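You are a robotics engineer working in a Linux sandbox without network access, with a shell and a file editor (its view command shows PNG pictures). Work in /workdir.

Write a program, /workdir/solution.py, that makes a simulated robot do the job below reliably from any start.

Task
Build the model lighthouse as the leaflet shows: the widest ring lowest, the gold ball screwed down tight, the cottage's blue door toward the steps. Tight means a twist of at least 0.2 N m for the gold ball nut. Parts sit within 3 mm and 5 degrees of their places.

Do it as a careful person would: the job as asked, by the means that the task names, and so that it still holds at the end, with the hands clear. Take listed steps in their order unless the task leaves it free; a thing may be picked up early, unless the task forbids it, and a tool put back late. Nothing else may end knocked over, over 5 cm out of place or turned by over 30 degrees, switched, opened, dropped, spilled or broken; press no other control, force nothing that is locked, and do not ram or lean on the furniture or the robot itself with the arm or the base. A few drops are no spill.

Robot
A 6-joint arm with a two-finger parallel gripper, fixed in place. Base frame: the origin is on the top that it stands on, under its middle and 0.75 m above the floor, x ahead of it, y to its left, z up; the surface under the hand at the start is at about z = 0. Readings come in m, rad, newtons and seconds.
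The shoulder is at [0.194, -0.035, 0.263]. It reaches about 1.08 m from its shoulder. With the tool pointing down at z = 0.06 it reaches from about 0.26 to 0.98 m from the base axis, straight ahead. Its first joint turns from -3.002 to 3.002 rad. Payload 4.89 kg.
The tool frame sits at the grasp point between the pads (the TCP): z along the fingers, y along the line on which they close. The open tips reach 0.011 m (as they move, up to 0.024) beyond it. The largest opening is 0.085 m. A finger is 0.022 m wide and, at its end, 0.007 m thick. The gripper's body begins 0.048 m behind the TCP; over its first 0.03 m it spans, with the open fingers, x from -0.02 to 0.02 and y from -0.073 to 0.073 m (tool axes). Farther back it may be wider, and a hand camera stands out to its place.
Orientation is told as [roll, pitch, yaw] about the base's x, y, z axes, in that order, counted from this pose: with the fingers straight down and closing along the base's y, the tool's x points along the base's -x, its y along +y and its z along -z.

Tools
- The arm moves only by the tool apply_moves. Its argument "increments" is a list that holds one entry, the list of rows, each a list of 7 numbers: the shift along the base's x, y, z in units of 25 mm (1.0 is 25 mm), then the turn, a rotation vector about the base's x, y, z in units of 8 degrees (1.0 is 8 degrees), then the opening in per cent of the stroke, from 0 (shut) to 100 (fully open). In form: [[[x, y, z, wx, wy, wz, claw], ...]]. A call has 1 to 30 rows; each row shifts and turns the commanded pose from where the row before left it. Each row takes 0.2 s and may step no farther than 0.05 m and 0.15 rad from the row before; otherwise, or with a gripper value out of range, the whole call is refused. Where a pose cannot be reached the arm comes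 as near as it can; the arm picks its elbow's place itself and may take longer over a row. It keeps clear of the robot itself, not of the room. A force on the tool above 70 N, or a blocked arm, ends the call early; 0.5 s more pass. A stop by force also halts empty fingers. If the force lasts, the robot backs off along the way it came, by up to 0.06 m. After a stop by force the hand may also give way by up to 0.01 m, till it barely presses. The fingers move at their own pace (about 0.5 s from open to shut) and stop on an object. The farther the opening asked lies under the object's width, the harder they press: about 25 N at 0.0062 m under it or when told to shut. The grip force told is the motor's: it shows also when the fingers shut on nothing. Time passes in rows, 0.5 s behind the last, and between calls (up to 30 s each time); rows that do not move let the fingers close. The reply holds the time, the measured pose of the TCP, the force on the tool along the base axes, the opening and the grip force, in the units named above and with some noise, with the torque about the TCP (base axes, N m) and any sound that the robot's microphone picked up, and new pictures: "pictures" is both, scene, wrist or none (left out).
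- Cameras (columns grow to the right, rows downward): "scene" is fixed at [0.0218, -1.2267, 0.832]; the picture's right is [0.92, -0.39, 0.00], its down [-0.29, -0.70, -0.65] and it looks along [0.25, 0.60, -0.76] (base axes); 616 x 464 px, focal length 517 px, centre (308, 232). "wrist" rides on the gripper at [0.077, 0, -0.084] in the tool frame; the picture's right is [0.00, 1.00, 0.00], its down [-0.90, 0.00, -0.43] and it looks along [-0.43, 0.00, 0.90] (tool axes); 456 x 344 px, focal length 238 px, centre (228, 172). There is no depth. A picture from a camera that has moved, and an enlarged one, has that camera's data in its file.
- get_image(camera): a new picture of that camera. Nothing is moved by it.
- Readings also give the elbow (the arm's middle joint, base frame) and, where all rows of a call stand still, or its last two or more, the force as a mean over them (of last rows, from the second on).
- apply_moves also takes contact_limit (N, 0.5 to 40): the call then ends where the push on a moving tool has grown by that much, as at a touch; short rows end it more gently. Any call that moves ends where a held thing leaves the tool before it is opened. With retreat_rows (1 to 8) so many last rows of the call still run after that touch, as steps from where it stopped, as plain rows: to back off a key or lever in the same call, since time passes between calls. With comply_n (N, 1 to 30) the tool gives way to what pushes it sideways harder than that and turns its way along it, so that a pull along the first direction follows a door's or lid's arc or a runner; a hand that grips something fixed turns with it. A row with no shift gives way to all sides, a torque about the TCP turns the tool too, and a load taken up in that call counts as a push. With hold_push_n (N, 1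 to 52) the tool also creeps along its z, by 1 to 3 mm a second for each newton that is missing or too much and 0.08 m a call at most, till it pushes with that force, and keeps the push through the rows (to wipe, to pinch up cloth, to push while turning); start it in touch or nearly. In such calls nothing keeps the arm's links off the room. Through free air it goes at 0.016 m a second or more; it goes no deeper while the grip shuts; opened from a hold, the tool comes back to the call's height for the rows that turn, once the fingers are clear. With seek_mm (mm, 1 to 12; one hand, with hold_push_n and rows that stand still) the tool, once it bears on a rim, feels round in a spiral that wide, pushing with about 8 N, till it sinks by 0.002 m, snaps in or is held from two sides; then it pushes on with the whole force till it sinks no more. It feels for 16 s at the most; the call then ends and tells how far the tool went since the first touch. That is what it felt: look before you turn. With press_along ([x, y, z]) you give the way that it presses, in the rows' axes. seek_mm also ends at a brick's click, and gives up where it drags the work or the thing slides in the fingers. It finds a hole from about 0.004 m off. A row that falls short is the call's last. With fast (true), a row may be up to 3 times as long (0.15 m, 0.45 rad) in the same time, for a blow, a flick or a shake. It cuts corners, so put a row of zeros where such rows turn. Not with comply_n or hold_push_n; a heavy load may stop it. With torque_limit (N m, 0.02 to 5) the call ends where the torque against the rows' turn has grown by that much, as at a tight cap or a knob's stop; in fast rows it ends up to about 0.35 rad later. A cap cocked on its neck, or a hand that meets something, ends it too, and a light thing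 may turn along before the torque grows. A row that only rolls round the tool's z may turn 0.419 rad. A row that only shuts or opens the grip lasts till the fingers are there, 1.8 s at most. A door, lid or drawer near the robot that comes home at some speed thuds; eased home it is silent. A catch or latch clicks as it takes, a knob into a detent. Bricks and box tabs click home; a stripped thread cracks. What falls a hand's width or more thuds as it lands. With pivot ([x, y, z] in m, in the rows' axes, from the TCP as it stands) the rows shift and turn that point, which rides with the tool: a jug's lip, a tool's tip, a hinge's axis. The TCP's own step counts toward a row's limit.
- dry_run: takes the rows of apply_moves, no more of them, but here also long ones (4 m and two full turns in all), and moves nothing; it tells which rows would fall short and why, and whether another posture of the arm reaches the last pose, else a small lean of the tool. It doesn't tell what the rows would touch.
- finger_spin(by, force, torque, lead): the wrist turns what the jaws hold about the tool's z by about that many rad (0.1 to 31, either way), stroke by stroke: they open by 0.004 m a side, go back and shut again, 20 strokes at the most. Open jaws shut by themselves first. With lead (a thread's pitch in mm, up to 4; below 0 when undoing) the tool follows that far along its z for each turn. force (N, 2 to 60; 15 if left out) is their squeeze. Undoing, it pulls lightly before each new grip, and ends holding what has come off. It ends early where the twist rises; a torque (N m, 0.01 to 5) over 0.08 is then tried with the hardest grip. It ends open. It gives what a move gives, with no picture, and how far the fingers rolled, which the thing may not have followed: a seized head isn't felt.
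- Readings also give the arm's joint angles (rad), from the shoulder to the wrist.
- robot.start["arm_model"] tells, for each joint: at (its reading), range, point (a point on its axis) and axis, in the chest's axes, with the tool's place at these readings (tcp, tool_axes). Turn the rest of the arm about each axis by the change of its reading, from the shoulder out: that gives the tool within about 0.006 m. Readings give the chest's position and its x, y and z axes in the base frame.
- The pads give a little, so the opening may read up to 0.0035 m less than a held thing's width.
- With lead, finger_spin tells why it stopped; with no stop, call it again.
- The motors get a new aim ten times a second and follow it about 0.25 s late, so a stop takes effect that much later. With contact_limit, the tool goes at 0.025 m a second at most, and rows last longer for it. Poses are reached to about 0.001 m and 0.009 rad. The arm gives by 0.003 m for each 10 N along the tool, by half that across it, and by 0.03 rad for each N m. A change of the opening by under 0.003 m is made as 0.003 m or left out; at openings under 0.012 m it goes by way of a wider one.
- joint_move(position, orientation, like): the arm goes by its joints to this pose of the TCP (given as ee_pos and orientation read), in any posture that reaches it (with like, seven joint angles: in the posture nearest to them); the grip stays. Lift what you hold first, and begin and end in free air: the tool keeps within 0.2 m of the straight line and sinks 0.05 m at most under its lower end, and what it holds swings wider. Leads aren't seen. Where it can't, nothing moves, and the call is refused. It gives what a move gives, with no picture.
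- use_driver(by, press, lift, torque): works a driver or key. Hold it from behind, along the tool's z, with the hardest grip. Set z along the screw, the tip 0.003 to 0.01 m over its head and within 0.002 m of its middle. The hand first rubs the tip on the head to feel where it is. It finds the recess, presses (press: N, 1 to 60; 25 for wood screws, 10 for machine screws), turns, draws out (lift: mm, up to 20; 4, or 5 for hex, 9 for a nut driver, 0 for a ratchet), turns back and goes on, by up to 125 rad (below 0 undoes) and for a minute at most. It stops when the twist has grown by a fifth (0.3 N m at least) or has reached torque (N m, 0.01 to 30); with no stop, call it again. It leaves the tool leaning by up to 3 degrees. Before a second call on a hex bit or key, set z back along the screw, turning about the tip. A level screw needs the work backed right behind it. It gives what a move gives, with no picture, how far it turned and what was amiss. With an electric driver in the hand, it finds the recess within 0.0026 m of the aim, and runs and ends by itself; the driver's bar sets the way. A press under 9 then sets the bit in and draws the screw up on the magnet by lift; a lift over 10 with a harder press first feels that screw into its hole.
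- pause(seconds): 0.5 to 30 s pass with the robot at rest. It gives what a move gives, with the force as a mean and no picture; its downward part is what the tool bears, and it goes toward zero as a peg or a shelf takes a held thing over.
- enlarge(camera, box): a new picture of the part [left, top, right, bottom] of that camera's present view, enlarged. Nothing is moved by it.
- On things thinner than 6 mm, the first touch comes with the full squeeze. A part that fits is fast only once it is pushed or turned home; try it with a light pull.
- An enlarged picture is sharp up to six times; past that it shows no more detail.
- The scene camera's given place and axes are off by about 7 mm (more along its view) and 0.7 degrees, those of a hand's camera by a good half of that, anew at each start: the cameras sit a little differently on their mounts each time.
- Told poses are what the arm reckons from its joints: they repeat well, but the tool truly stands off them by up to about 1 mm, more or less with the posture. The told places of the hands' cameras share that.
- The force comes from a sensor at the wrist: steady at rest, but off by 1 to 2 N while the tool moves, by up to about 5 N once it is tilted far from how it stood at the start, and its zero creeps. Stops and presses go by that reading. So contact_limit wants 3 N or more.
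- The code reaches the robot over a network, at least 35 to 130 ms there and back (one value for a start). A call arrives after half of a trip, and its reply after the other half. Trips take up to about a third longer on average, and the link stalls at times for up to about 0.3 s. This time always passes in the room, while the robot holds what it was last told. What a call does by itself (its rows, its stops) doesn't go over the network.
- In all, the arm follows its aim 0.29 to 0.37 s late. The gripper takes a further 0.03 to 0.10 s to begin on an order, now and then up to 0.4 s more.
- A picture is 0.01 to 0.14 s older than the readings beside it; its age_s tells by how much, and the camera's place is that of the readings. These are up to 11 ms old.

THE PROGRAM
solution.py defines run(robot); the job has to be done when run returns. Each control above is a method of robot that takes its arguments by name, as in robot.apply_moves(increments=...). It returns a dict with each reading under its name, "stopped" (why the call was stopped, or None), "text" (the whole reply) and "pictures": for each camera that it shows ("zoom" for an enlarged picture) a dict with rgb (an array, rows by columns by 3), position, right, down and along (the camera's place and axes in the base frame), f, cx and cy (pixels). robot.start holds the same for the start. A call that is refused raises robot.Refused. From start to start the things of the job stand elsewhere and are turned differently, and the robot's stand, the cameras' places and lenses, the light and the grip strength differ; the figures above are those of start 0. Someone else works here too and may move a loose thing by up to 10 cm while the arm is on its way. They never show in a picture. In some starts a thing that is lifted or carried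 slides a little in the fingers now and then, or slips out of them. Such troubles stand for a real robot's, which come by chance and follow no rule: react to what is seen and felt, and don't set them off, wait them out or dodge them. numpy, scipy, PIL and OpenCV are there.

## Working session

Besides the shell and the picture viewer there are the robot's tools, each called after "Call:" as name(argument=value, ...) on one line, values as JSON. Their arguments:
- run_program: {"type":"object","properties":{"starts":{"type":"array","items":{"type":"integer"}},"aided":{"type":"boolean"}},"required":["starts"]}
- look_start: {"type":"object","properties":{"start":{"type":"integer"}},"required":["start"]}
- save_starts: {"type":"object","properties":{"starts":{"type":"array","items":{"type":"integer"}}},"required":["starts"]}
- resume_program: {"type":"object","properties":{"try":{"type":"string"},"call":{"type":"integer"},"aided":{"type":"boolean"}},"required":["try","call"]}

Start 0 reads:
time: 0.0
ee_pos: [0.0587, -0.5399, 0.2642]
orientation: [0.0, 0.0, 0.0]
ft_force: [-0.1, 0.0, 0.0]
wrist_torque: [0.01, -0.02, 0.0]
opening: 0.0851
grip_force: 0.1
joint angles: [-1.824, 0.171, 0.0, 1.864, 2.035, 1.571, -1.824]
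elbow: [0.049, -0.0721, 0.682]
chest position: [-0.0, 0.0001, 0.2628]
chest axes: [[1.0, 0.0, 0.0], [0.0, 1.0, 0.0], [0.0, 0.0, 1.0]]
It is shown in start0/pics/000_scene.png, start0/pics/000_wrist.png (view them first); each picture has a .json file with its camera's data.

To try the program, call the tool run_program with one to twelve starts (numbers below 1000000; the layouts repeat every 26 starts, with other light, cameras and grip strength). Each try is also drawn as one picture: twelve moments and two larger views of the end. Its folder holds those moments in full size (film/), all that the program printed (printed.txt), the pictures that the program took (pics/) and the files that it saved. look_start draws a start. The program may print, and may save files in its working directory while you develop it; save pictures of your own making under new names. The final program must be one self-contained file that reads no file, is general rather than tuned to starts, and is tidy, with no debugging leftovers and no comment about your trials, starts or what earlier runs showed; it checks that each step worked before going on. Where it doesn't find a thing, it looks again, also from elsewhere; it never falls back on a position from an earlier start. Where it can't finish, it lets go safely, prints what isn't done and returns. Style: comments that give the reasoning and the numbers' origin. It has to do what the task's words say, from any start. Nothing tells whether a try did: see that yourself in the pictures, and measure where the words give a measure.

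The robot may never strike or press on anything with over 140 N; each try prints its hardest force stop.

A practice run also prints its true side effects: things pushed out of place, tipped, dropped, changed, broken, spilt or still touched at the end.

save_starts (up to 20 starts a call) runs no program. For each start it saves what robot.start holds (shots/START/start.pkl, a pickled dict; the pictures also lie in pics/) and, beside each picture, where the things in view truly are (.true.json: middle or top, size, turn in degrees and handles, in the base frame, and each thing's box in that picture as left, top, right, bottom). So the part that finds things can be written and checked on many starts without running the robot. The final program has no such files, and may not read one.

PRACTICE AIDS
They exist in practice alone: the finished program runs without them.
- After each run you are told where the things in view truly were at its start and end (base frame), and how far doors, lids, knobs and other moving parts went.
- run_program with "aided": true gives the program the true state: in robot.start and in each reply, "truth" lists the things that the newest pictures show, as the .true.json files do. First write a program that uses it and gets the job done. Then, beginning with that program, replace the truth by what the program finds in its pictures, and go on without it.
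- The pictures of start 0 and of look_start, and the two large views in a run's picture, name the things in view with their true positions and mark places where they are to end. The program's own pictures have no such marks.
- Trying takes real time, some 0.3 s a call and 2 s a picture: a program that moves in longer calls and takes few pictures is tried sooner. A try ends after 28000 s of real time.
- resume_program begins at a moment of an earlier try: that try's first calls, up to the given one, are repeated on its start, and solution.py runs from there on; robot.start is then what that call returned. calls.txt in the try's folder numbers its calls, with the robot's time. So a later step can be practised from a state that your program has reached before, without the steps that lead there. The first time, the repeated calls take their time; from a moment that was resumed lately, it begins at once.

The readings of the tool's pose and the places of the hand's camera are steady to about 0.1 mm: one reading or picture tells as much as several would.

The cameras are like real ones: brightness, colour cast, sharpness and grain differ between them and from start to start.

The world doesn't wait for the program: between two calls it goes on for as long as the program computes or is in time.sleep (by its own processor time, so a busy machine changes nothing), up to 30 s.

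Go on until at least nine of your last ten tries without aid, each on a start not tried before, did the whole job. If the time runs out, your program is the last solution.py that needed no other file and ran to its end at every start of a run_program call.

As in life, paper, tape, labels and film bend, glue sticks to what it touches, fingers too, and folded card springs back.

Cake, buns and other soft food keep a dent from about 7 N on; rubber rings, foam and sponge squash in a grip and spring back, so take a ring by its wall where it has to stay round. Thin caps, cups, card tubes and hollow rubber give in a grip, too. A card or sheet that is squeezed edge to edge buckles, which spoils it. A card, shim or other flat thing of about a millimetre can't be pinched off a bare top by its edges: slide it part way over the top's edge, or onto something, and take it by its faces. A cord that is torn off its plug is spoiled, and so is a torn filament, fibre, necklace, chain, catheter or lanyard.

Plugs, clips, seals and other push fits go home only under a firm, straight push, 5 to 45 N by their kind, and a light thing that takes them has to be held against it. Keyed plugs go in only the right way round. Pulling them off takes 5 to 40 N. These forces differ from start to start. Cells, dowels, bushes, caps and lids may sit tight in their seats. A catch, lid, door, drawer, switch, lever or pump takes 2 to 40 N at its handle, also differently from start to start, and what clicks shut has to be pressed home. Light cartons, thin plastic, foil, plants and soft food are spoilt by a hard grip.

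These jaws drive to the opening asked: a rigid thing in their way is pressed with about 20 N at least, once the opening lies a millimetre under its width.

```bash
cd /workdir; ls -laR . | head -50; cat start0/pics/*.json; nproc; python3 -V; pip list 2>/dev/null
```

```text
.:
total 16
drwxr-xr-x  4 agent agent 4096 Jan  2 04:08 .
drwxr-xr-x 22 root  root  4096 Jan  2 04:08 ..
drwxr-xr-x  2 agent agent 4096 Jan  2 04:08 pics
drwxr-xr-x  3 agent agent 4096 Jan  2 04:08 start0

./pics:
total 8
drwxr-xr-x 2 agent agent 4096 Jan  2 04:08 .
drwxr-xr-x 4 agent agent 4096 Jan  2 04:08 ..

./start0:
total 12
drwxr-xr-x 3 agent agent 4096 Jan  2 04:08 .
drwxr-xr-x 4 agent agent 4096 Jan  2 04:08 ..
drwxr-xr-x 2 agent agent 4096 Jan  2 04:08 pics

./start0/pics:
total 736
drwxr-xr-x 2 agent agent   4096 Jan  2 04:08 .
drwxr-xr-x 3 agent agent   4096 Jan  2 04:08 ..
-rw-r--r-- 1 agent agent    198 Jan  1  1970 000_scene.json
-rw-r--r-- 1 agent agent 499573 Jan  1  1970 000_scene.png
-rw-r--r-- 1 agent agent    196 Jan  1  1970 000_wrist.json
-rw-r--r-- 1 agent agent 234172 Jan  1  1970 000_wrist.png
{"position": [0.0218, -1.2267, 0.832], "right": [0.9224, -0.3862, 0.0], "down": [-0.2932, -0.7003, -0.6509], "along": [0.2514, 0.6004, -0.7592], "f": 517.1, "cx": 308.0, "cy": 232.0, "age_s": 0.075}{"position": [-0.0183, -0.5395, 0.348], "right": [-0.0002, 1.0, 0.0002], "down": [0.9025, 0.0001, 0.4307], "along": [0.4307, 0.0002, -0.9025], "f": 238.5, "cx": 228.0, "cy": 172.0, "age_s": 0.015}2
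Python 3.13.15
```

View /workdir/start0/pics/000_scene.png

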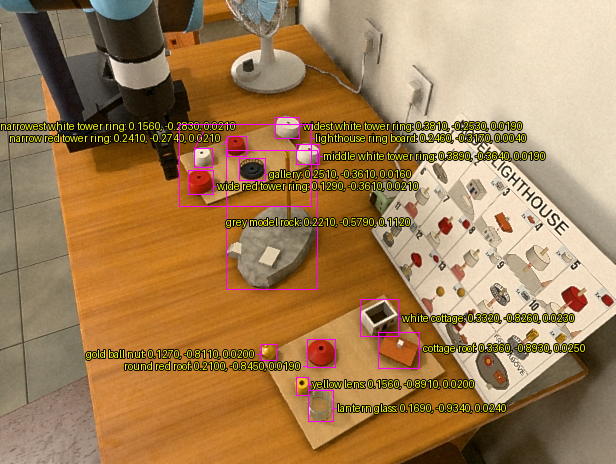

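View /workdir/start0/pics/000_wrist.png

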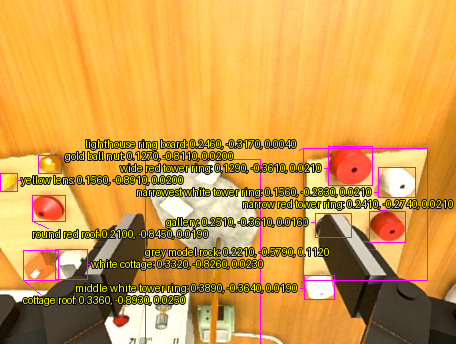

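Call:
save_starts(starts=[0,1,2,3,4,5,6,7,8,9,10,11,12,13,14,15,16,17,18,19])

```text
shots/0: start.pkl, pics/000_scene.true.json, pics/000_wrist.true.json
shots/1: start.pkl, pics/000_scene.true.json, pics/000_wrist.true.json
shots/2: start.pkl, pics/000_scene.true.json, pics/000_wrist.true.json
shots/3: start.pkl, pics/000_scene.true.json, pics/000_wrist.true.json
shots/4: start.pkl, pics/000_scene.true.json, pics/000_wrist.true.json
shots/5: start.pkl, pics/000_scene.true.json, pics/000_wrist.true.json
shots/6: start.pkl, pics/000_scene.true.json, pics/000_wrist.true.json
shots/7: start.pkl, pics/000_scene.true.json, pics/000_wrist.true.json
shots/8: start.pkl, pics/000_scene.true.json, pics/000_wrist.true.json
shots/9: start.pkl, pics/000_scene.true.json, pics/000_wrist.true.json
shots/10: start.pkl, pics/000_scene.true.json, pics/000_wrist.true.json
shots/11: start.pkl, pics/000_scene.true.json, pics/000_wrist.true.json
shots/12: start.pkl, pics/000_scene.true.json, pics/000_wrist.true.json
shots/13: start.pkl, pics/000_scene.true.json, pics/000_wrist.true.json
shots/14: start.pkl, pics/000_scene.true.json, pics/000_wrist.true.json
shots/15: start.pkl, pics/000_scene.true.json, pics/000_wrist.true.json
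shots/16: start.pkl, pics/000_scene.true.json, pics/000_wrist.true.json
shots/17: start.pkl, pics/000_scene.true.json, pics/000_wrist.true.json
shots/18: start.pkl, pics/000_scene.true.json, pics/000_wrist.true.json
shots/19: start.pkl, pics/000_scene.true.json, pics/000_wrist.true.json
```

Call:
save_starts(starts=[20,21,22,23,24,25])

```text
shots/20: start.pkl, pics/000_scene.true.json, pics/000_wrist.true.json
shots/21: start.pkl, pics/000_scene.true.json, pics/000_wrist.true.json
shots/22: start.pkl, pics/000_scene.true.json, pics/000_wrist.true.json
shots/23: start.pkl, pics/000_scene.true.json, pics/000_wrist.true.json
shots/24: start.pkl, pics/000_scene.true.json, pics/000_wrist.true.json
shots/25: start.pkl, pics/000_scene.true.json, pics/000_wrist.true.json
```

```bash
cd /workdir; ls shots shots/0 shots/0/pics; cat shots/0/pics/000_scene.true.json; echo; python3 -c "
import pickle
s=pickle.load(open('shots/0/start.pkl','rb'))
for k,v in s.items():
    if k=='pictures':
        for c,p in v.items(): print(c,{a:(b if a!='rgb' else b.shape) for a,b in p.items()})
    else: print(k,v)
"
```

```text
shots:
0
1
10
11
12
13
14
15
16
17
18
19
2
20
21
22
23
24
25
3
4
5
6
7
8
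9

shots/0:
pics
start.pkl

shots/0/pics:
000_scene.json
000_scene.png
000_scene.true.json
000_wrist.json
000_wrist.png
000_wrist.true.json
{"time_s": 0.0, "things": [{"name": "grey model rock", "centre": [0.221, -0.579, 0.112], "size": [0.221, 0.15, 0.223], "yaw": -135.0, "tilt": 0, "foot_top_z": [0.0, 0.223], "box": [226, 150, 317, 289]}, {"name": "widest white tower ring", "centre": [0.381, -0.253, 0.019], "size": [0.06, 0.06, 0.026], "yaw": 5.0, "tilt": 12, "foot_top_z": [0.0, 0.038], "box": [275, 117, 299, 138]}, {"name": "wide red tower ring", "centre": [0.129, -0.361, 0.021], "size": [0.055, 0.055, 0.026], "yaw": 100.0, "tilt": 0, "foot_top_z": [0.008, 0.034], "box": [188, 170, 213, 194]}, {"name": "middle white tower ring", "centre": [0.389, -0.364, 0.019], "size": [0.051, 0.051, 0.026], "yaw": 175.0, "tilt": 16, "foot_top_z": [-0.001, 0.04], "box": [296, 144, 319, 164]}, {"name": "narrow red tower ring", "centre": [0.241, -0.274, 0.021], "size": [0.046, 0.046, 0.026], "yaw": -83.0, "tilt": 0, "foot_top_z": [0.008, 0.034], "box": [227, 136, 246, 156]}, {"name": "narrowest white tower ring", "centre": [0.156, -0.283, 0.021], "size": [0.042, 0.042, 0.026], "yaw": -83.0, "tilt": 0, "foot_top_z": [0.008, 0.034], "box": [194, 148, 212, 167]}, {"name": "gallery", "centre": [0.251, -0.361, 0.016], "size": [0.058, 0.058, 0.016], "yaw": -83.0, "tilt": 0, "foot_top_z": [0.008, 0.024], "box": [239, 158, 265, 180]}, {"name": "yellow lens", "centre": [0.156, -0.891, 0.02], "size": [0.02, 0.02, 0.024], "yaw": 176.0, "tilt": 0, "foot_top_z": [0.008, 0.032], "box": [296, 377, 308, 395]}, {"name": "lantern glass", "centre": [0.169, -0.934, 0.024], "size": [0.038, 0.038, 0.032], "yaw": -83.0, "tilt": 0, "foot_top_z": [0.008, 0.04], "box": [308, 390, 333, 421]}, {"name": "round red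 roof", "centre": [0.21, -0.845, 0.019], "size": [0.048, 0.048, 0.021], "yaw": -136.0, "tilt": 0, "foot_top_z": [0.008, 0.029], "box": [307, 339, 335, 367]}, {"name": "white cottage", "centre": [0.332, -0.826, 0.023], "size": [0.052, 0.038, 0.03], "yaw": 7.0, "tilt": 0, "foot_top_z": [0.008, 0.038], "box": [360, 299, 398, 336]}, {"name": "cottage roof", "centre": [0.336, -0.893, 0.025], "size": [0.058, 0.044, 0.033], "yaw": 130.0, "tilt": 0, "foot_top_z": [0.008, 0.041], "box": [378, 332, 419, 368]}, {"name": "gold ball nut", "centre": [0.127, -0.811, 0.02], "size": [0.026, 0.026, 0.023], "yaw": -145.0, "tilt": 0, "foot_top_z": [0.008, 0.031], "box": [261, 344, 276, 360]}, {"name": "lighthouse ring board", "centre": [0.246, -0.317, 0.004], "size": [0.18, 0.26, 0.008], "yaw": -83.0, "tilt": 0, "foot_top_z": [0.0, 0.008], "box": [179, 124, 311, 206]}]}
stopped None
text time: 0.0
ee_pos: [0.0587, -0.5399, 0.2642]
orientation: [0.0, 0.0, 0.0]
ft_force: [-0.1, 0.0, 0.0]
wrist_torque: [0.01, -0.02, 0.0]
opening: 0.0851
grip_force: 0.1
joint angles: [-1.824, 0.171, 0.0, 1.864, 2.035, 1.571, -1.824]
elbow: [0.049, -0.0721, 0.682]
chest position: [-0.0, 0.0001, 0.2628]
chest axes: [[1.0, 0.0, 0.0], [0.0, 1.0, 0.0], [0.0, 0.0, 1.0]]
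time 0.0
ee_pos [0.0587, -0.5399, 0.2642]
orientation [0.0, 0.0, 0.0]
ft_force [-0.1, 0.0, 0.0]
wrist_torque [0.01, -0.02, 0.0]
opening 0.0851
grip_force 0.1
joint angles [-1.824, 0.171, 0.0, 1.864, 2.035, 1.571, -1.824]
elbow [0.049, -0.0721, 0.682]
chest position [-0.0, 0.0001, 0.2628]
chest axes [[1.0, 0.0, 0.0], [0.0, 1.0, 0.0], [0.0, 0.0, 1.0]]
scene {'position': array([ 0.0218, -1.2267,  0.832 ]), 'right': array([ 0.9224, -0.3862,  0.    ]), 'down': array([-0.2932, -0.7003, -0.6509]), 'along': array([ 0.2514,  0.6004, -0.7592]), 'f': 517.1, 'cx': 308.0, 'cy': 232.0, 'age_s': 0.075, 'rgb': (464, 616, 3)}
wrist {'position': array([-0.0183, -0.5395,  0.348 ]), 'right': array([-2.e-04,  1.e+00,  2.e-04]), 'down': array([9.025e-01, 1.000e-04, 4.307e-01]), 'along': array([ 4.307e-01,  2.000e-04, -9.025e-01]), 'f': 238.5, 'cx': 228.0, 'cy': 172.0, 'age_s': 0.015, 'rgb': (344, 456, 3)}
arm_model {'at': [-1.82422, 0.17104, 0.0, 1.86419, 2.03575, 1.57045, -1.82369], 'range': [[-2.96706, 2.96706], [-1.65806, 1.95477], [0.0, 0.0], [0.03491, 2.86234], [-1.15192, 4.76475], [-2.96706, 2.96706], [-3.05433, 3.05433]], 'point': [[0.06, 0.0, 0.0], [0.1936, -0.0346, 0.0], [0.1936, -0.0346, 0.0], [0.0486, -0.0718, 0.4188], [-0.0392, -0.4111, 0.2433], [0.0837, -0.4429, 0.2433], [0.0586, -0.5398, 0.1433]], 'axis': [[0.0, 0.0, 1.0], [0.9681, -0.2508, 0.0], [0.0, 0.0, 0.0], [0.9681, -0.2508, 0.0], [-0.9681, 0.2508, 0.0], [0.2508, 0.9681, -0.0005], [0.0003, -0.0006, -1.0]], 'slides': [False, False, False, False, False, False, False], 'tcp': [0.0587, -0.5399, 0.0013], 'tool_axes': [[-1.0, 0.0006, -0.0003], [0.0006, 1.0, -0.0006], [0.0003, -0.0006, -1.0]]}
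```

```bash
cd /workdir; python3 -c "
import numpy,scipy,PIL,cv2;print(numpy.__version__,scipy.__version__,PIL.__version__,cv2.__version__)
import pickle,numpy as np
from PIL import Image
ims=[pickle.load(open(f'shots/{i}/start.pkl','rb'))['pictures']['scene']['rgb'] for i in range(26)]
import os;os.makedirs('v',exist_ok=True)
for k in range(0,26,9):
    g=ims[k:k+9]
    while len(g)<9:g.append(g[0]*0)
    Image.fromarray(np.vstack([np.hstack(g[j:j+3]) for j in (0,3,6)])).save(f'v/sc{k}.png')
"; python3 -c "import matplotlib" ; python3 -c "import sklearn"; python3 -c "import torch"; which gcc g++
```

```text
2.3.5 1.16.1 12.3.0 4.12.0Traceback (most recent call last):
  File "<string>", line 1, in <module>
    import matplotlib
ModuleNotFoundError: No module named 'matplotlib'
Traceback (most recent call last):
  File "<string>", line 1, in <module>
    import sklearn
ModuleNotFoundError: No module named 'sklearn'
Traceback (most recent call last):
  File "<string>", line 1, in <module>
    import torch
ModuleNotFoundError: No module named 'torch'
which: no gcc in (/usr/local/sbin:/usr/local/bin:/usr/sbin:/usr/bin:/sbin:/bin)
which: no g++ in (/usr/local/sbin:/usr/local/bin:/usr/sbin:/usr/bin:/sbin:/bin)
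```

View /workdir/v/sc0.png

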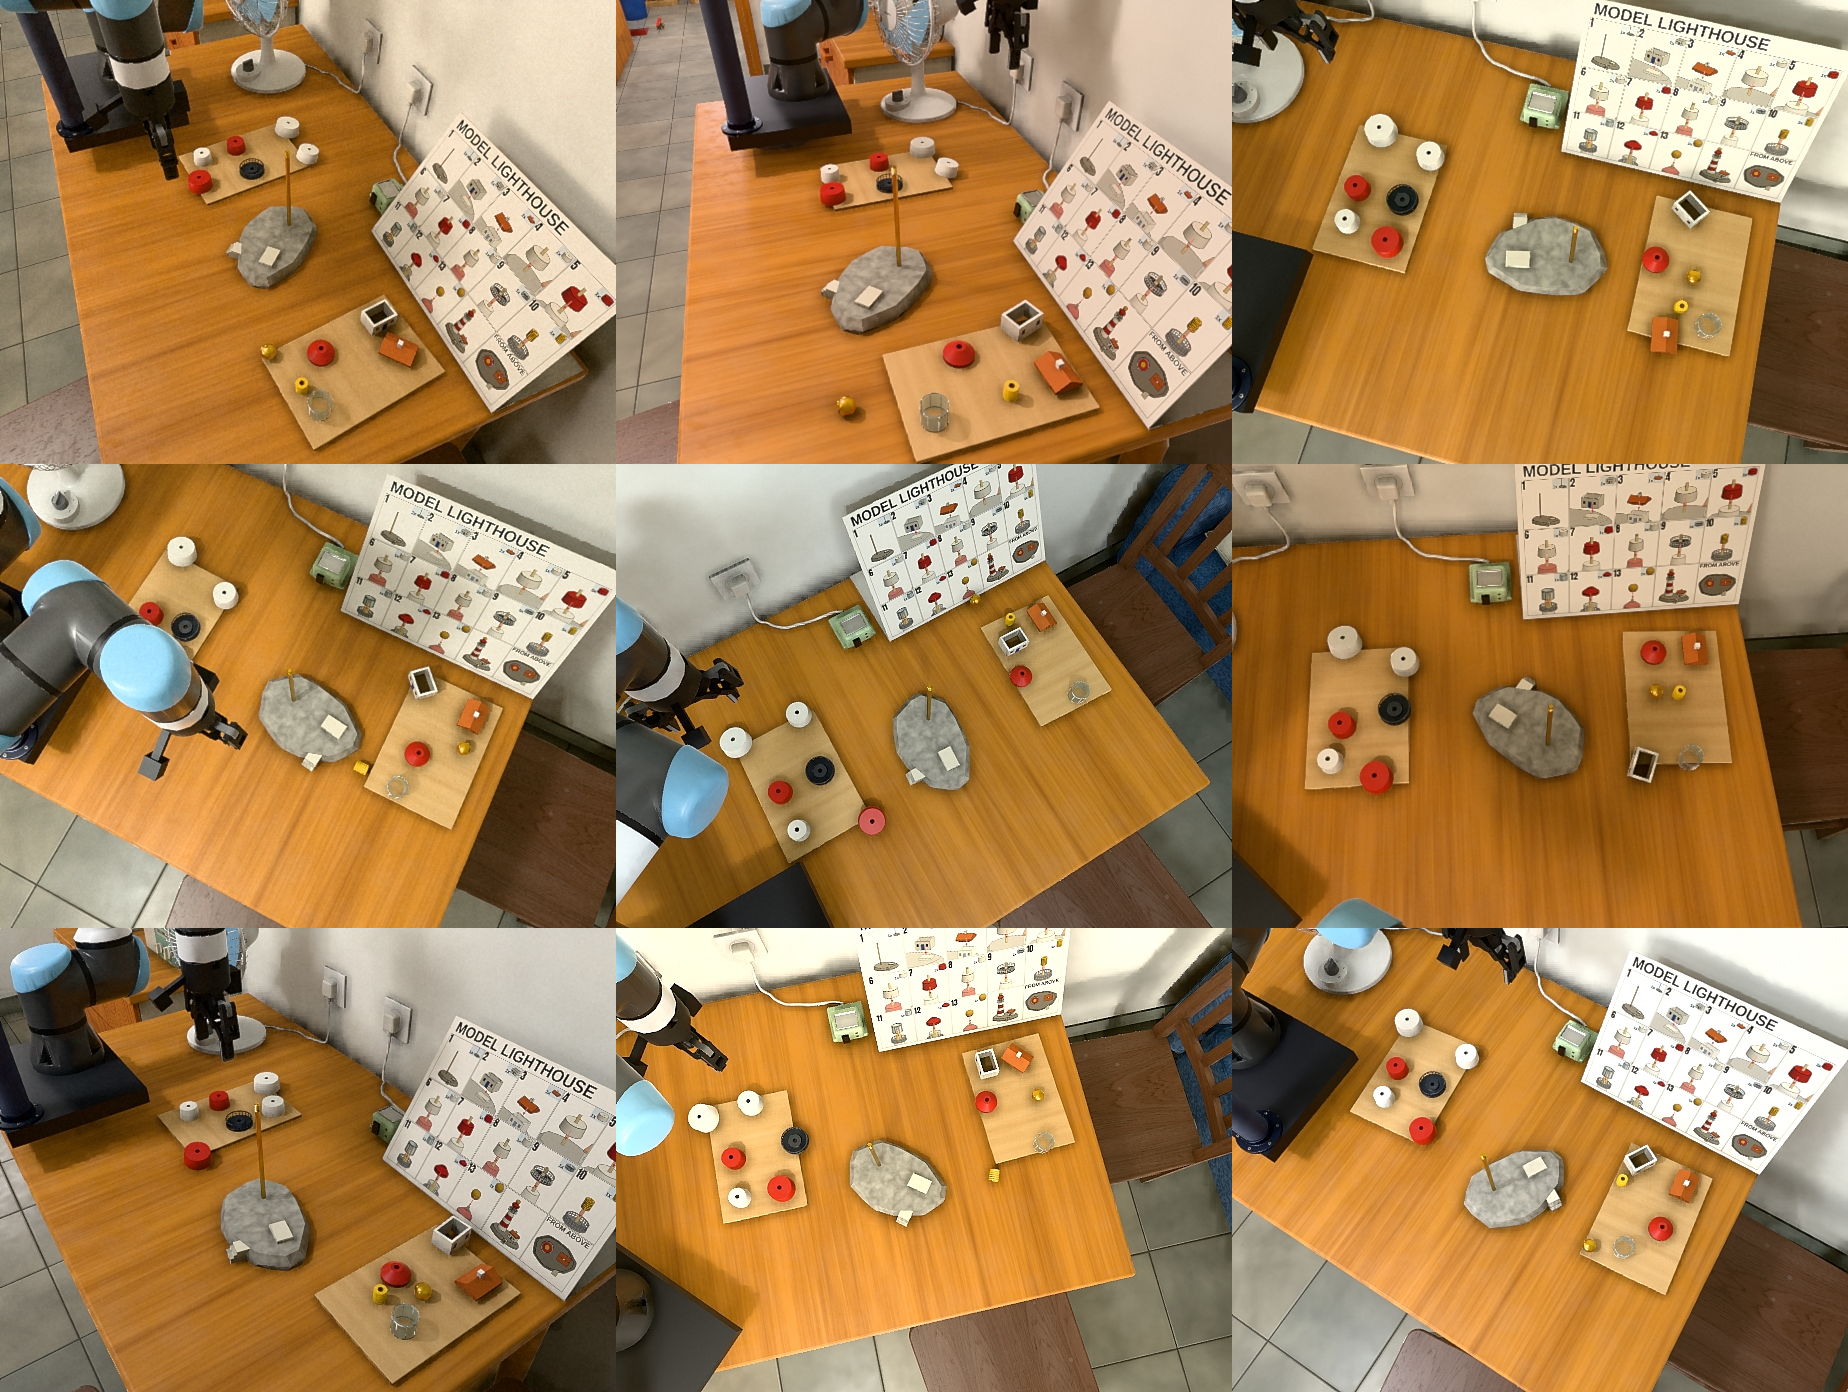

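View /workdir/v/sc9.png

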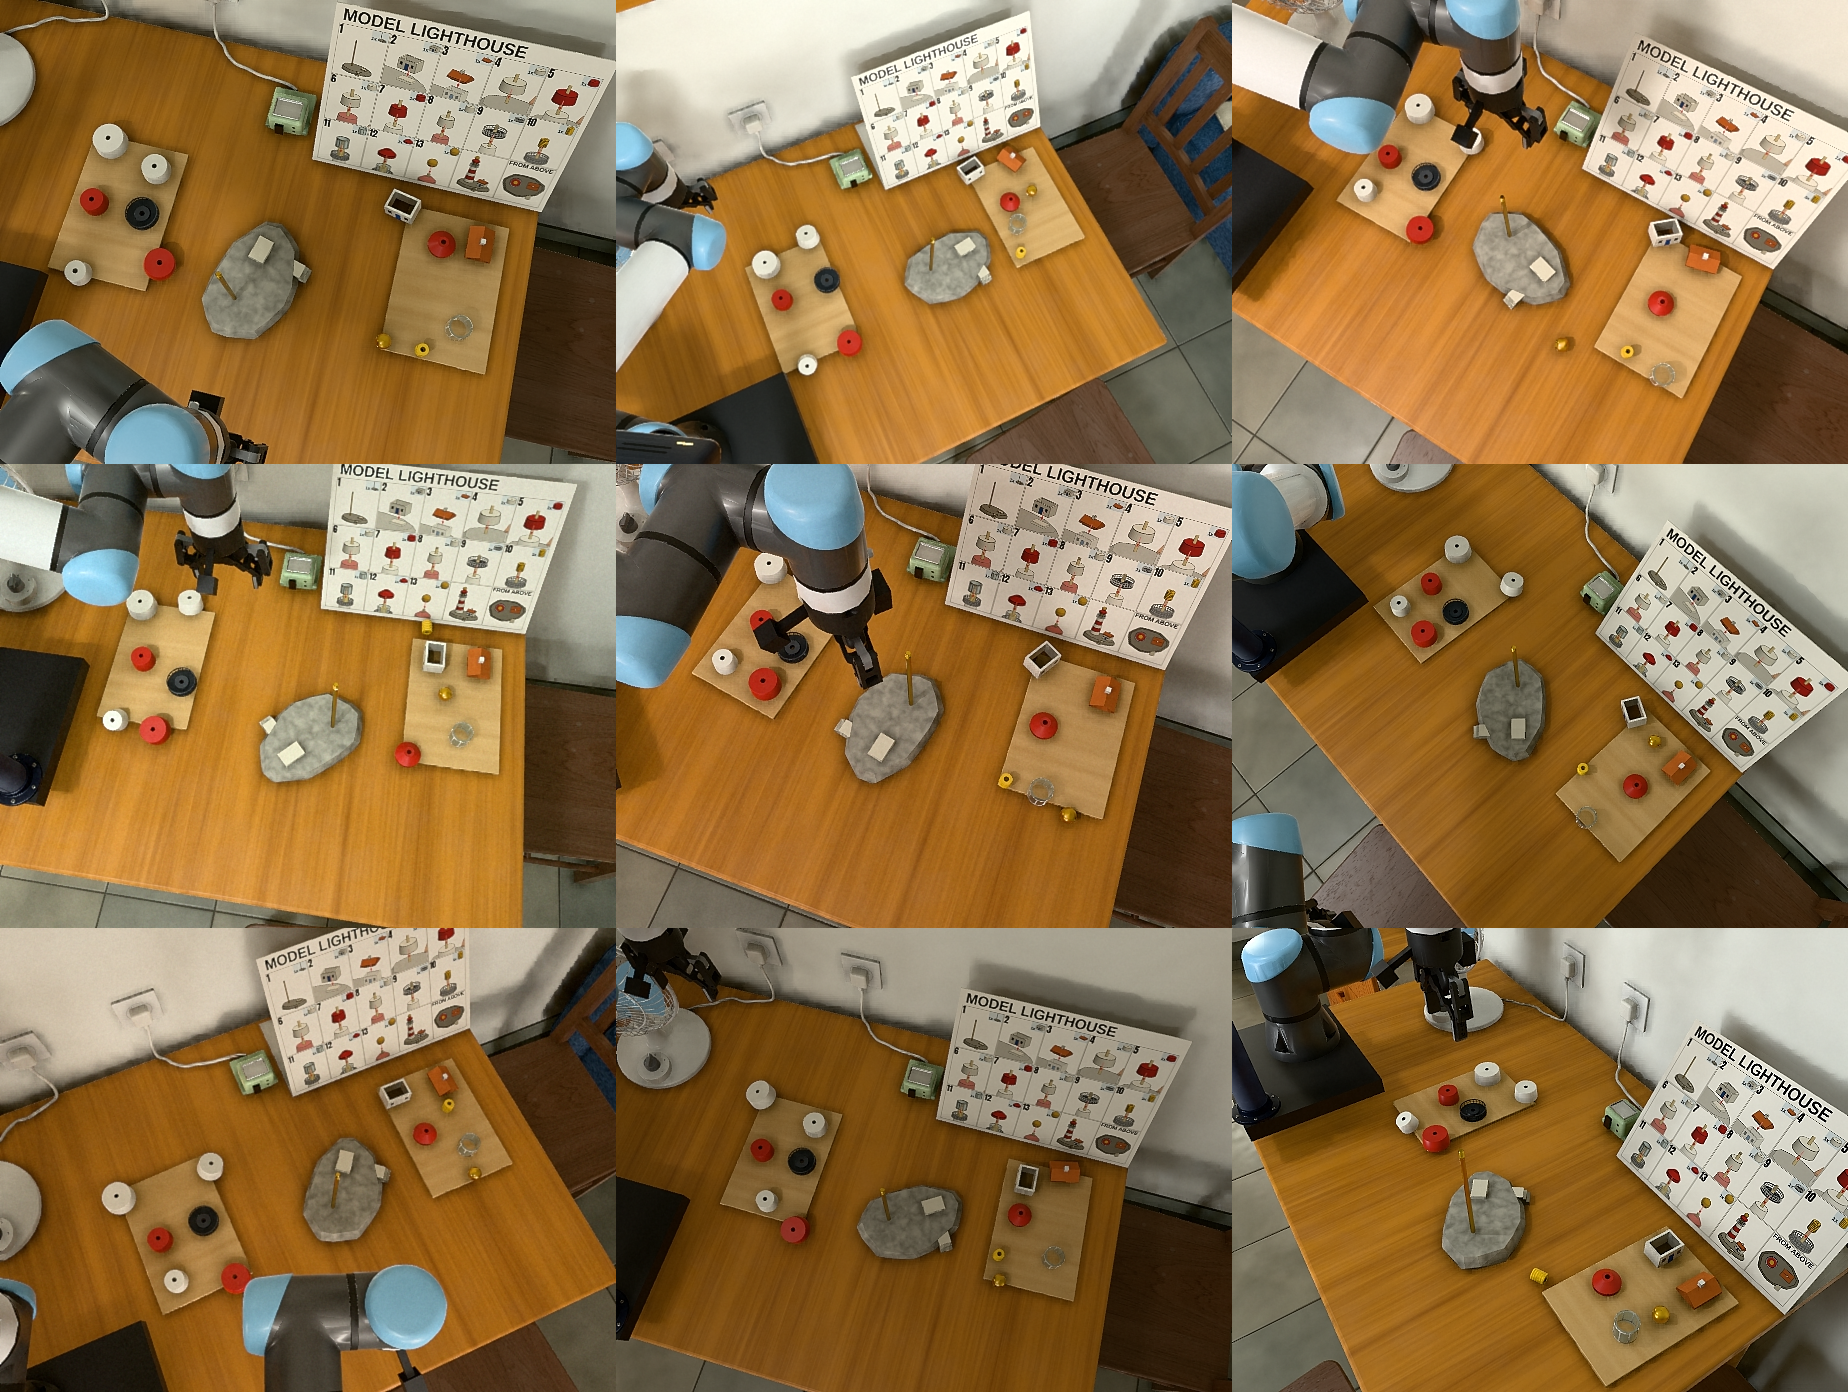

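View /workdir/v/sc18.png

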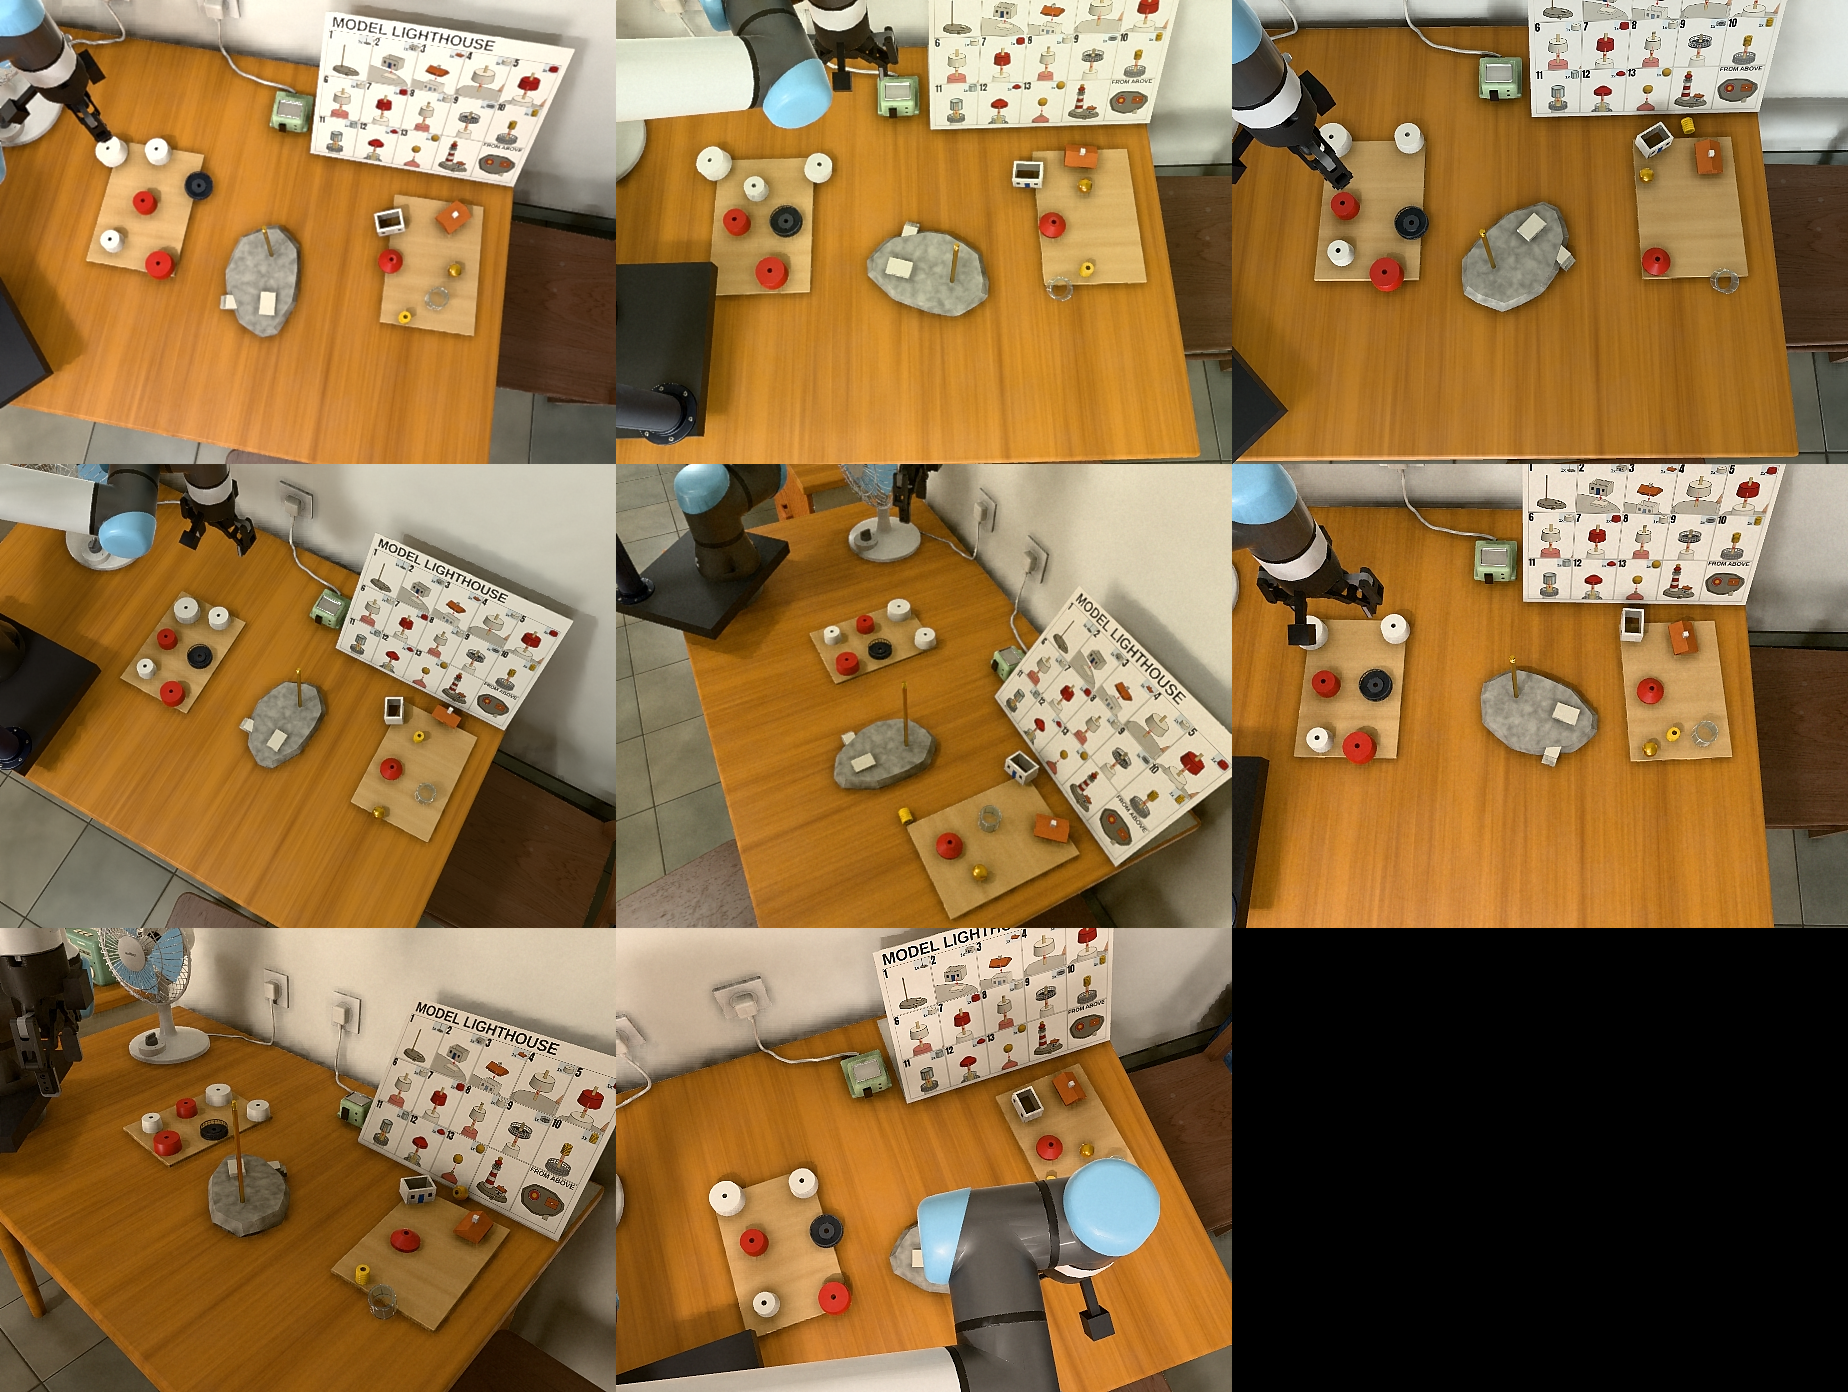

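```bash
cd /workdir; cat > tab.py <<'E'
import json,pickle,numpy as np
T={}
for i in range(26):
    d={}
    for c in('wrist','scene'):
        for t in json.load(open(f'shots/{i}/pics/000_{c}.true.json'))['things']: d[t['name']]=t
    T[i]=d
names=sorted({n for d in T.values() for n in d})
print(names)
for n in ['grey model rock','yellow lens','gold ball nut','lantern glass','white cottage','cottage roof']:
    print(n)
    for i in range(26):
        t=T[i].get(n)
        if t: print('  ',i,t['centre'],t['size'] if i==0 else '',t['yaw'],t['tilt'],t['foot_top_z'],{k:v for k,v in t.items() if k not in('name','centre','size','yaw','tilt','foot_top_z','box')} or '')
for n in names:
    print(n,[ (T[i][n]['tilt']) if n in T[i] else None for i in range(26)], {tuple(T[i][n]['size']) for i in range(26) if n in T[i]})
for i in range(26):
    s=pickle.load(open(f'shots/{i}/start.pkl','rb'))
    print(i,s['ee_pos'],s['orientation'],s['pictures']['scene']['position'],s['pictures']['scene']['f'],s['pictures']['wrist']['f'], s['pictures']['scene']['rgb'].shape)
E
python3 tab.py
```

```text
['cottage roof', 'desk fan', 'desk fan plug', 'desk fan vanes', 'gallery', 'gold ball nut', 'grey model rock', 'lantern glass', 'lighthouse ring board', 'middle white tower ring', 'mosquito heater switch', 'mosquito mat heater', 'mosquito mat heater cord', 'mosquito mat heater plug', 'narrow red tower ring', 'narrowest white tower ring', 'round red roof', 'white cottage', 'wide red tower ring', 'widest white tower ring', 'yellow lens']
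grey model rock
   0 [0.221, -0.579, 0.112] [0.221, 0.15, 0.223] -135.0 0 [0.0, 0.223] 
   1 [0.099, -0.668, 0.112]  -136.0 0 [0.0, 0.223] 
   2 [0.269, -0.598, 0.112]  103.0 0 [0.0, 0.223] 
   3 [0.185, -0.619, 0.112]  -98.0 0 [0.0, 0.223] 
   4 [0.241, -0.538, 0.112]  176.0 0 [0.0, 0.223] 
   5 [0.628, -0.264, 0.112]  98.0 0 [0.0, 0.223] 
   6 [0.186, -0.595, 0.112]  -103.0 0 [0.0, 0.223] 
   7 [0.55, -0.298, 0.112]  -82.0 0 [0.0, 0.223] 
   8 [0.096, -0.641, 0.112]  -30.0 0 [0.0, 0.223] 
   9 [0.231, -0.541, 0.112]  -14.0 0 [0.0, 0.223] 
   10 [0.233, -0.633, 0.112]  -81.0 0 [0.0, 0.223] 
   11 [0.242, -0.615, 0.112]  -106.0 0 [0.0, 0.223] 
   12 [0.094, -0.641, 0.112]  134.0 0 [0.0, 0.223] 
   13 [0.583, -0.28, 0.112]  -147.0 0 [0.0, 0.223] 
   14 [0.222, -0.578, 0.112]  -132.0 0 [0.0, 0.223] 
   15 [0.244, -0.642, 0.112]  -39.0 0 [0.0, 0.223] 
   16 [0.237, -0.639, 0.112]  -58.0 0 [0.0, 0.223] 
   17 [0.184, -0.577, 0.112]  54.0 0 [0.0, 0.223] 
   18 [0.547, -0.271, 0.112]  -128.0 0 [0.0, 0.223] 
   19 [0.156, -0.57, 0.112]  74.0 0 [0.0, 0.223] 
   20 [0.576, -0.282, 0.112]  1.0 0 [0.0, 0.223] 
   21 [0.258, -0.607, 0.112]  177.0 0 [0.0, 0.223] 
   22 [0.6, -0.326, 0.112]  -132.0 0 [0.0, 0.223] 
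   23 [0.25, -0.653, 0.112]  -110.0 0 [0.0, 0.223] 
   24 [0.565, -0.265, 0.112]  100.0 0 [0.0, 0.223] 
   25 [0.18, -0.561, 0.112]  71.0 0 [0.0, 0.223] 
yellow lens
   0 [0.156, -0.891, 0.02] [0.02, 0.02, 0.024] 176.0 0 [0.008, 0.032] 
   1 [0.221, -0.947, 0.02]  178.0 0 [0.008, 0.032] 
   2 [0.231, -0.85, 0.02]  5.0 0 [0.008, 0.032] 
   3 [0.15, -0.75, 0.009]  180.0 90 [-0.004, 0.022] 
   4 [0.393, -0.832, 0.02]  13.0 0 [0.008, 0.032] 
   5 [0.848, -0.427, 0.02]  -43.0 0 [0.008, 0.032] 
   6 [0.245, -0.835, 0.02]  8.0 0 [0.008, 0.032] 
   7 [0.676, -0.467, 0.009]  113.0 90 [-0.004, 0.022] 
   8 [0.216, -0.815, 0.02]  169.0 0 [0.008, 0.032] 
   9 [0.183, -0.838, 0.02]  -170.0 0 [0.008, 0.032] 
   10 [0.195, -0.791, 0.02]  127.0 0 [0.008, 0.032] 
   11 [0.19, -0.876, 0.02]  8.0 0 [0.008, 0.032] 
   12 [0.358, -0.846, 0.009]  94.0 90 [-0.004, 0.022] 
   13 [0.712, -0.462, 0.02]  -31.0 0 [0.008, 0.032] 
   14 [0.241, -0.773, 0.02]  -94.0 0 [0.008, 0.032] 
   15 [0.321, -0.906, 0.02]  155.0 0 [0.008, 0.032] 
   16 [0.217, -0.821, 0.02]  -123.0 0 [0.008, 0.032] 
   17 [0.196, -0.733, 0.009]  26.0 90 [-0.004, 0.022] 
   18 [0.728, -0.49, 0.02]  167.0 0 [0.008, 0.032] 
   19 [0.142, -0.843, 0.02]  83.0 0 [0.008, 0.032] 
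   20 [0.967, -0.326, 0.009]  -35.0 90 [-0.004, 0.022] 
   21 [0.363, -0.886, 0.02]  106.0 0 [0.008, 0.032] 
   22 [0.692, -0.442, 0.009]  -138.0 90 [-0.004, 0.022] 
   23 [0.217, -0.893, 0.02]  -160.0 0 [0.008, 0.032] 
   24 [0.743, -0.481, 0.02]  -12.0 0 [0.008, 0.032] 
   25 [0.236, -0.765, 0.02]  -73.0 0 [0.008, 0.032] 
gold ball nut
   0 [0.127, -0.811, 0.02] [0.026, 0.026, 0.023] -145.0 0 [0.008, 0.031] 
   1 [0.003, -0.896, 0.013]  -100.0 85 [-0.005, 0.03] 
   2 [0.29, -0.862, 0.02]  -137.0 0 [0.008, 0.031] 
   3 [0.269, -0.909, 0.02]  -143.0 0 [0.008, 0.031] 
   4 [0.475, -0.794, 0.013]  104.0 85 [-0.005, 0.03] 
   5 [0.823, -0.393, 0.02]  -136.0 0 [0.008, 0.031] 
   6 [0.302, -0.867, 0.02]  179.0 0 [0.008, 0.031] 
   7 [0.874, -0.457, 0.02]  -42.0 0 [0.008, 0.031] 
   8 [0.067, -0.823, 0.02]  111.0 0 [0.008, 0.031] 
   9 [0.182, -0.773, 0.02]  34.0 0 [0.008, 0.031] 
   10 [0.322, -0.887, 0.02]  -135.0 0 [0.008, 0.031] 
   11 [0.143, -0.768, 0.013]  37.0 85 [-0.005, 0.03] 
   12 [0.211, -0.89, 0.02]  -73.0 0 [0.008, 0.031] 
   13 [0.779, -0.556, 0.012]  67.0 0 [0.0, 0.023] 
   14 [0.387, -0.831, 0.02]  -120.0 0 [0.008, 0.031] 
   15 [0.171, -0.886, 0.02]  -160.0 0 [0.008, 0.031] 
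   16 [0.168, -0.833, 0.02]  -150.0 0 [0.008, 0.031] 
   17 [0.312, -0.899, 0.02]  -164.0 0 [0.008, 0.031] 
   18 [0.862, -0.473, 0.02]  -43.0 0 [0.008, 0.031] 
   19 [0.301, -0.858, 0.02]  -3.0 0 [0.008, 0.031] 
   20 [0.836, -0.339, 0.02]  -22.0 0 [0.008, 0.031] 
   21 [0.174, -0.883, 0.02]  128.0 0 [0.008, 0.031] 
   22 [0.851, -0.5, 0.02]  -41.0 0 [0.008, 0.031] 
   23 [0.189, -0.851, 0.02]  -149.0 0 [0.008, 0.031] 
   24 [0.942, -0.288, 0.013]  175.0 116 [-0.006, 0.032] 
   25 [0.271, -0.853, 0.02]  -73.0 0 [0.008, 0.031] 
lantern glass
   0 [0.169, -0.934, 0.024] [0.038, 0.038, 0.032] -83.0 0 [0.008, 0.04] 
   1 [0.11, -0.95, 0.024]  -90.0 0 [0.008, 0.04] 
   2 [0.21, -0.9, 0.024]  -90.0 0 [0.008, 0.04] 
   3 [0.144, -0.825, 0.024]  159.0 0 [0.008, 0.04] 
   4 [0.175, -0.864, 0.024]  -164.0 0 [0.008, 0.04] 
   5 [0.762, -0.514, 0.024]  -150.0 0 [0.008, 0.04] 
   6 [0.24, -0.894, 0.024]  -80.0 0 [0.008, 0.04] 
   7 [0.789, -0.52, 0.024]  154.0 0 [0.008, 0.04] 
   8 [0.097, -0.882, 0.024]  172.0 0 [0.008, 0.04] 
   9 [0.233, -0.89, 0.024]  147.0 0 [0.008, 0.04] 
   10 [0.259, -0.815, 0.024]  176.0 0 [0.008, 0.04] 
   11 [0.185, -0.948, 0.024]  86.0 0 [0.008, 0.04] 
   12 [0.131, -0.923, 0.024]  -6.0 0 [0.008, 0.04] 
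   13 [0.754, -0.503, 0.024]  -51.0 0 [0.008, 0.04] 
   14 [0.179, -0.846, 0.024]  111.0 0 [0.008, 0.04] 
   15 [0.228, -0.902, 0.024]  -10.0 0 [0.008, 0.04] 
   16 [0.239, -0.925, 0.024]  -94.0 0 [0.008, 0.04] 
   17 [0.252, -0.888, 0.024]  109.0 0 [0.008, 0.04] 
   18 [0.799, -0.496, 0.024]  -111.0 0 [0.008, 0.04] 
   19 [0.11, -0.793, 0.021]  -129.0 20 [-0.003, 0.046] 
   20 [0.785, -0.559, 0.021]  -50.0 19 [-0.001, 0.043] 
   21 [0.256, -0.951, 0.024]  22.0 0 [0.008, 0.04] 
   22 [0.841, -0.402, 0.024]  128.0 0 [0.008, 0.04] 
   23 [0.218, -0.947, 0.024]  -87.0 0 [0.008, 0.04] 
   24 [0.766, -0.533, 0.021]  42.0 17 [-0.001, 0.042] 
   25 [0.223, -0.884, 0.024]  -86.0 0 [0.008, 0.04] 
white cottage
   0 [0.332, -0.826, 0.023] [0.052, 0.038, 0.03] 7.0 0 [0.008, 0.038] 
   1 [0.29, -0.834, 0.023]  -160.0 0 [0.008, 0.038] 
   2 [0.411, -0.833, 0.023]  53.0 0 [0.008, 0.038] 
   3 [0.35, -0.787, 0.023]  -138.0 0 [0.008, 0.038] 
   4 [0.342, -0.808, 0.023]  -92.0 0 [0.008, 0.038] 
   5 [0.698, -0.459, 0.022]  23.0 14 [0.0, 0.044] 
   6 [0.418, -0.812, 0.023]  -174.0 0 [0.008, 0.038] 
   7 [0.874, -0.326, 0.023]  48.0 0 [0.008, 0.038] 
   8 [0.272, -0.826, 0.023]  149.0 0 [0.008, 0.038] 
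   9 [0.42, -0.758, 0.02]  -106.0 12 [0.0, 0.04] 
   10 [0.428, -0.779, 0.021]  98.0 13 [0.0, 0.042] 
   11 [0.429, -0.833, 0.021]  -49.0 14 [0.0, 0.041] 
   12 [0.285, -0.863, 0.023]  0.0 0 [0.008, 0.038] 
   13 [0.877, -0.296, 0.023]  -167.0 0 [0.008, 0.038] 
   14 [0.4, -0.76, 0.021]  -120.0 12 [0.0, 0.042] 
   15 [0.388, -0.818, 0.023]  90.0 0 [0.008, 0.038] 
   16 [0.382, -0.841, 0.023]  1.0 0 [0.008, 0.038] 
   17 [0.396, -0.811, 0.023]  -2.0 0 [0.008, 0.038] 
   18 [0.817, -0.325, 0.022]  153.0 15 [0.0, 0.044] 
   19 [0.326, -0.756, 0.021]  -100.0 12 [0.0, 0.041] 
   20 [0.895, -0.304, 0.023]  -13.0 0 [0.008, 0.038] 
   21 [0.392, -0.813, 0.022]  -157.0 15 [0.0, 0.043] 
   22 [0.873, -0.275, 0.02]  -32.0 10 [0.0, 0.041] 
   23 [0.421, -0.826, 0.023]  -4.0 0 [0.008, 0.038] 
   24 [0.862, -0.289, 0.023]  9.0 0 [0.008, 0.038] 
   25 [0.391, -0.784, 0.023]  4.0 0 [0.008, 0.038] 
cottage roof
   0 [0.336, -0.893, 0.025] [0.058, 0.044, 0.033] 130.0 0 [0.008, 0.041] 
   1 [0.298, -0.937, 0.025]  -86.0 0 [0.008, 0.041] 
   2 [0.176, -0.833, 0.025]  8.0 0 [0.008, 0.041] 
   3 [0.335, -0.902, 0.025]  0.0 0 [0.008, 0.041] 
   4 [0.363, -0.899, 0.025]  -2.0 0 [0.008, 0.041] 
   5 [0.938, -0.398, 0.025]  42.0 0 [0.008, 0.041] 
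   6 [0.385, -0.902, 0.025]  0.0 0 [0.008, 0.041] 
   7 [0.926, -0.375, 0.025]  -93.0 0 [0.008, 0.041] 
   8 [0.271, -0.927, 0.025]  5.0 0 [0.008, 0.041] 
   9 [0.385, -0.902, 0.025]  0.0 0 [0.008, 0.041] 
   10 [0.417, -0.883, 0.025]  24.0 0 [0.008, 0.041] 
   11 [0.419, -0.919, 0.025]  104.0 0 [0.008, 0.041] 
   12 [0.285, -0.952, 0.025]  0.0 0 [0.008, 0.041] 
   13 [0.945, -0.401, 0.025]  45.0 0 [0.008, 0.041] 
   14 [0.385, -0.902, 0.025]  0.0 0 [0.008, 0.041] 
   15 [0.377, -0.924, 0.025]  0.0 0 [0.008, 0.041] 
   16 [0.424, -0.914, 0.025]  103.0 0 [0.008, 0.041] 
   17 [0.393, -0.9, 0.025]  -2.0 0 [0.008, 0.041] 
   18 [0.927, -0.387, 0.025]  3.0 0 [0.008, 0.041] 
   19 [0.362, -0.857, 0.025]  83.0 0 [0.008, 0.041] 
   20 [0.94, -0.395, 0.025]  46.0 0 [0.008, 0.041] 
   21 [0.443, -0.92, 0.021]  85.0 30 [-0.004, 0.046] 
   22 [0.952, -0.378, 0.025]  -175.0 0 [0.008, 0.041] 
   23 [0.398, -0.921, 0.025]  9.0 0 [0.008, 0.041] 
   24 [0.938, -0.382, 0.025]  49.0 0 [0.008, 0.041] 
   25 [0.397, -0.872, 0.025]  4.0 0 [0.008, 0.041] 
cottage roof [0, 0, 0, 0, 0, 0, 0, 0, 0, 0, 0, 0, 0, 0, 0, 0, 0, 0, 0, 0, 0, 30, 0, 0, 0, 0] {(0.058, 0.044, 0.033)}
desk fan [None, None, 0, None, None, None, None, None, None, None, 0, None, None, None, None, None, 0, None, None, None, None, None, None, None, None, None] {(0.268, 0.22, 0.399)}
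desk fan plug [None, None, 90, None, 90, None, None, None, None, None, 90, None, None, None, None, None, 90, None, 90, None, None, None, None, None, None, None] {(0.036, 0.04, 0.043)}Traceback (most recent call last):
  File "/workdir/tab.py", line 16, in <module>
    print(n,[ (T[i][n]['tilt']) if n in T[i] else None for i in range(26)], {tuple(T[i][n]['size']) for i in range(26) if n in T[i]})
               ~~~~~~~^^^^^^^^
KeyError: 'tilt'
```

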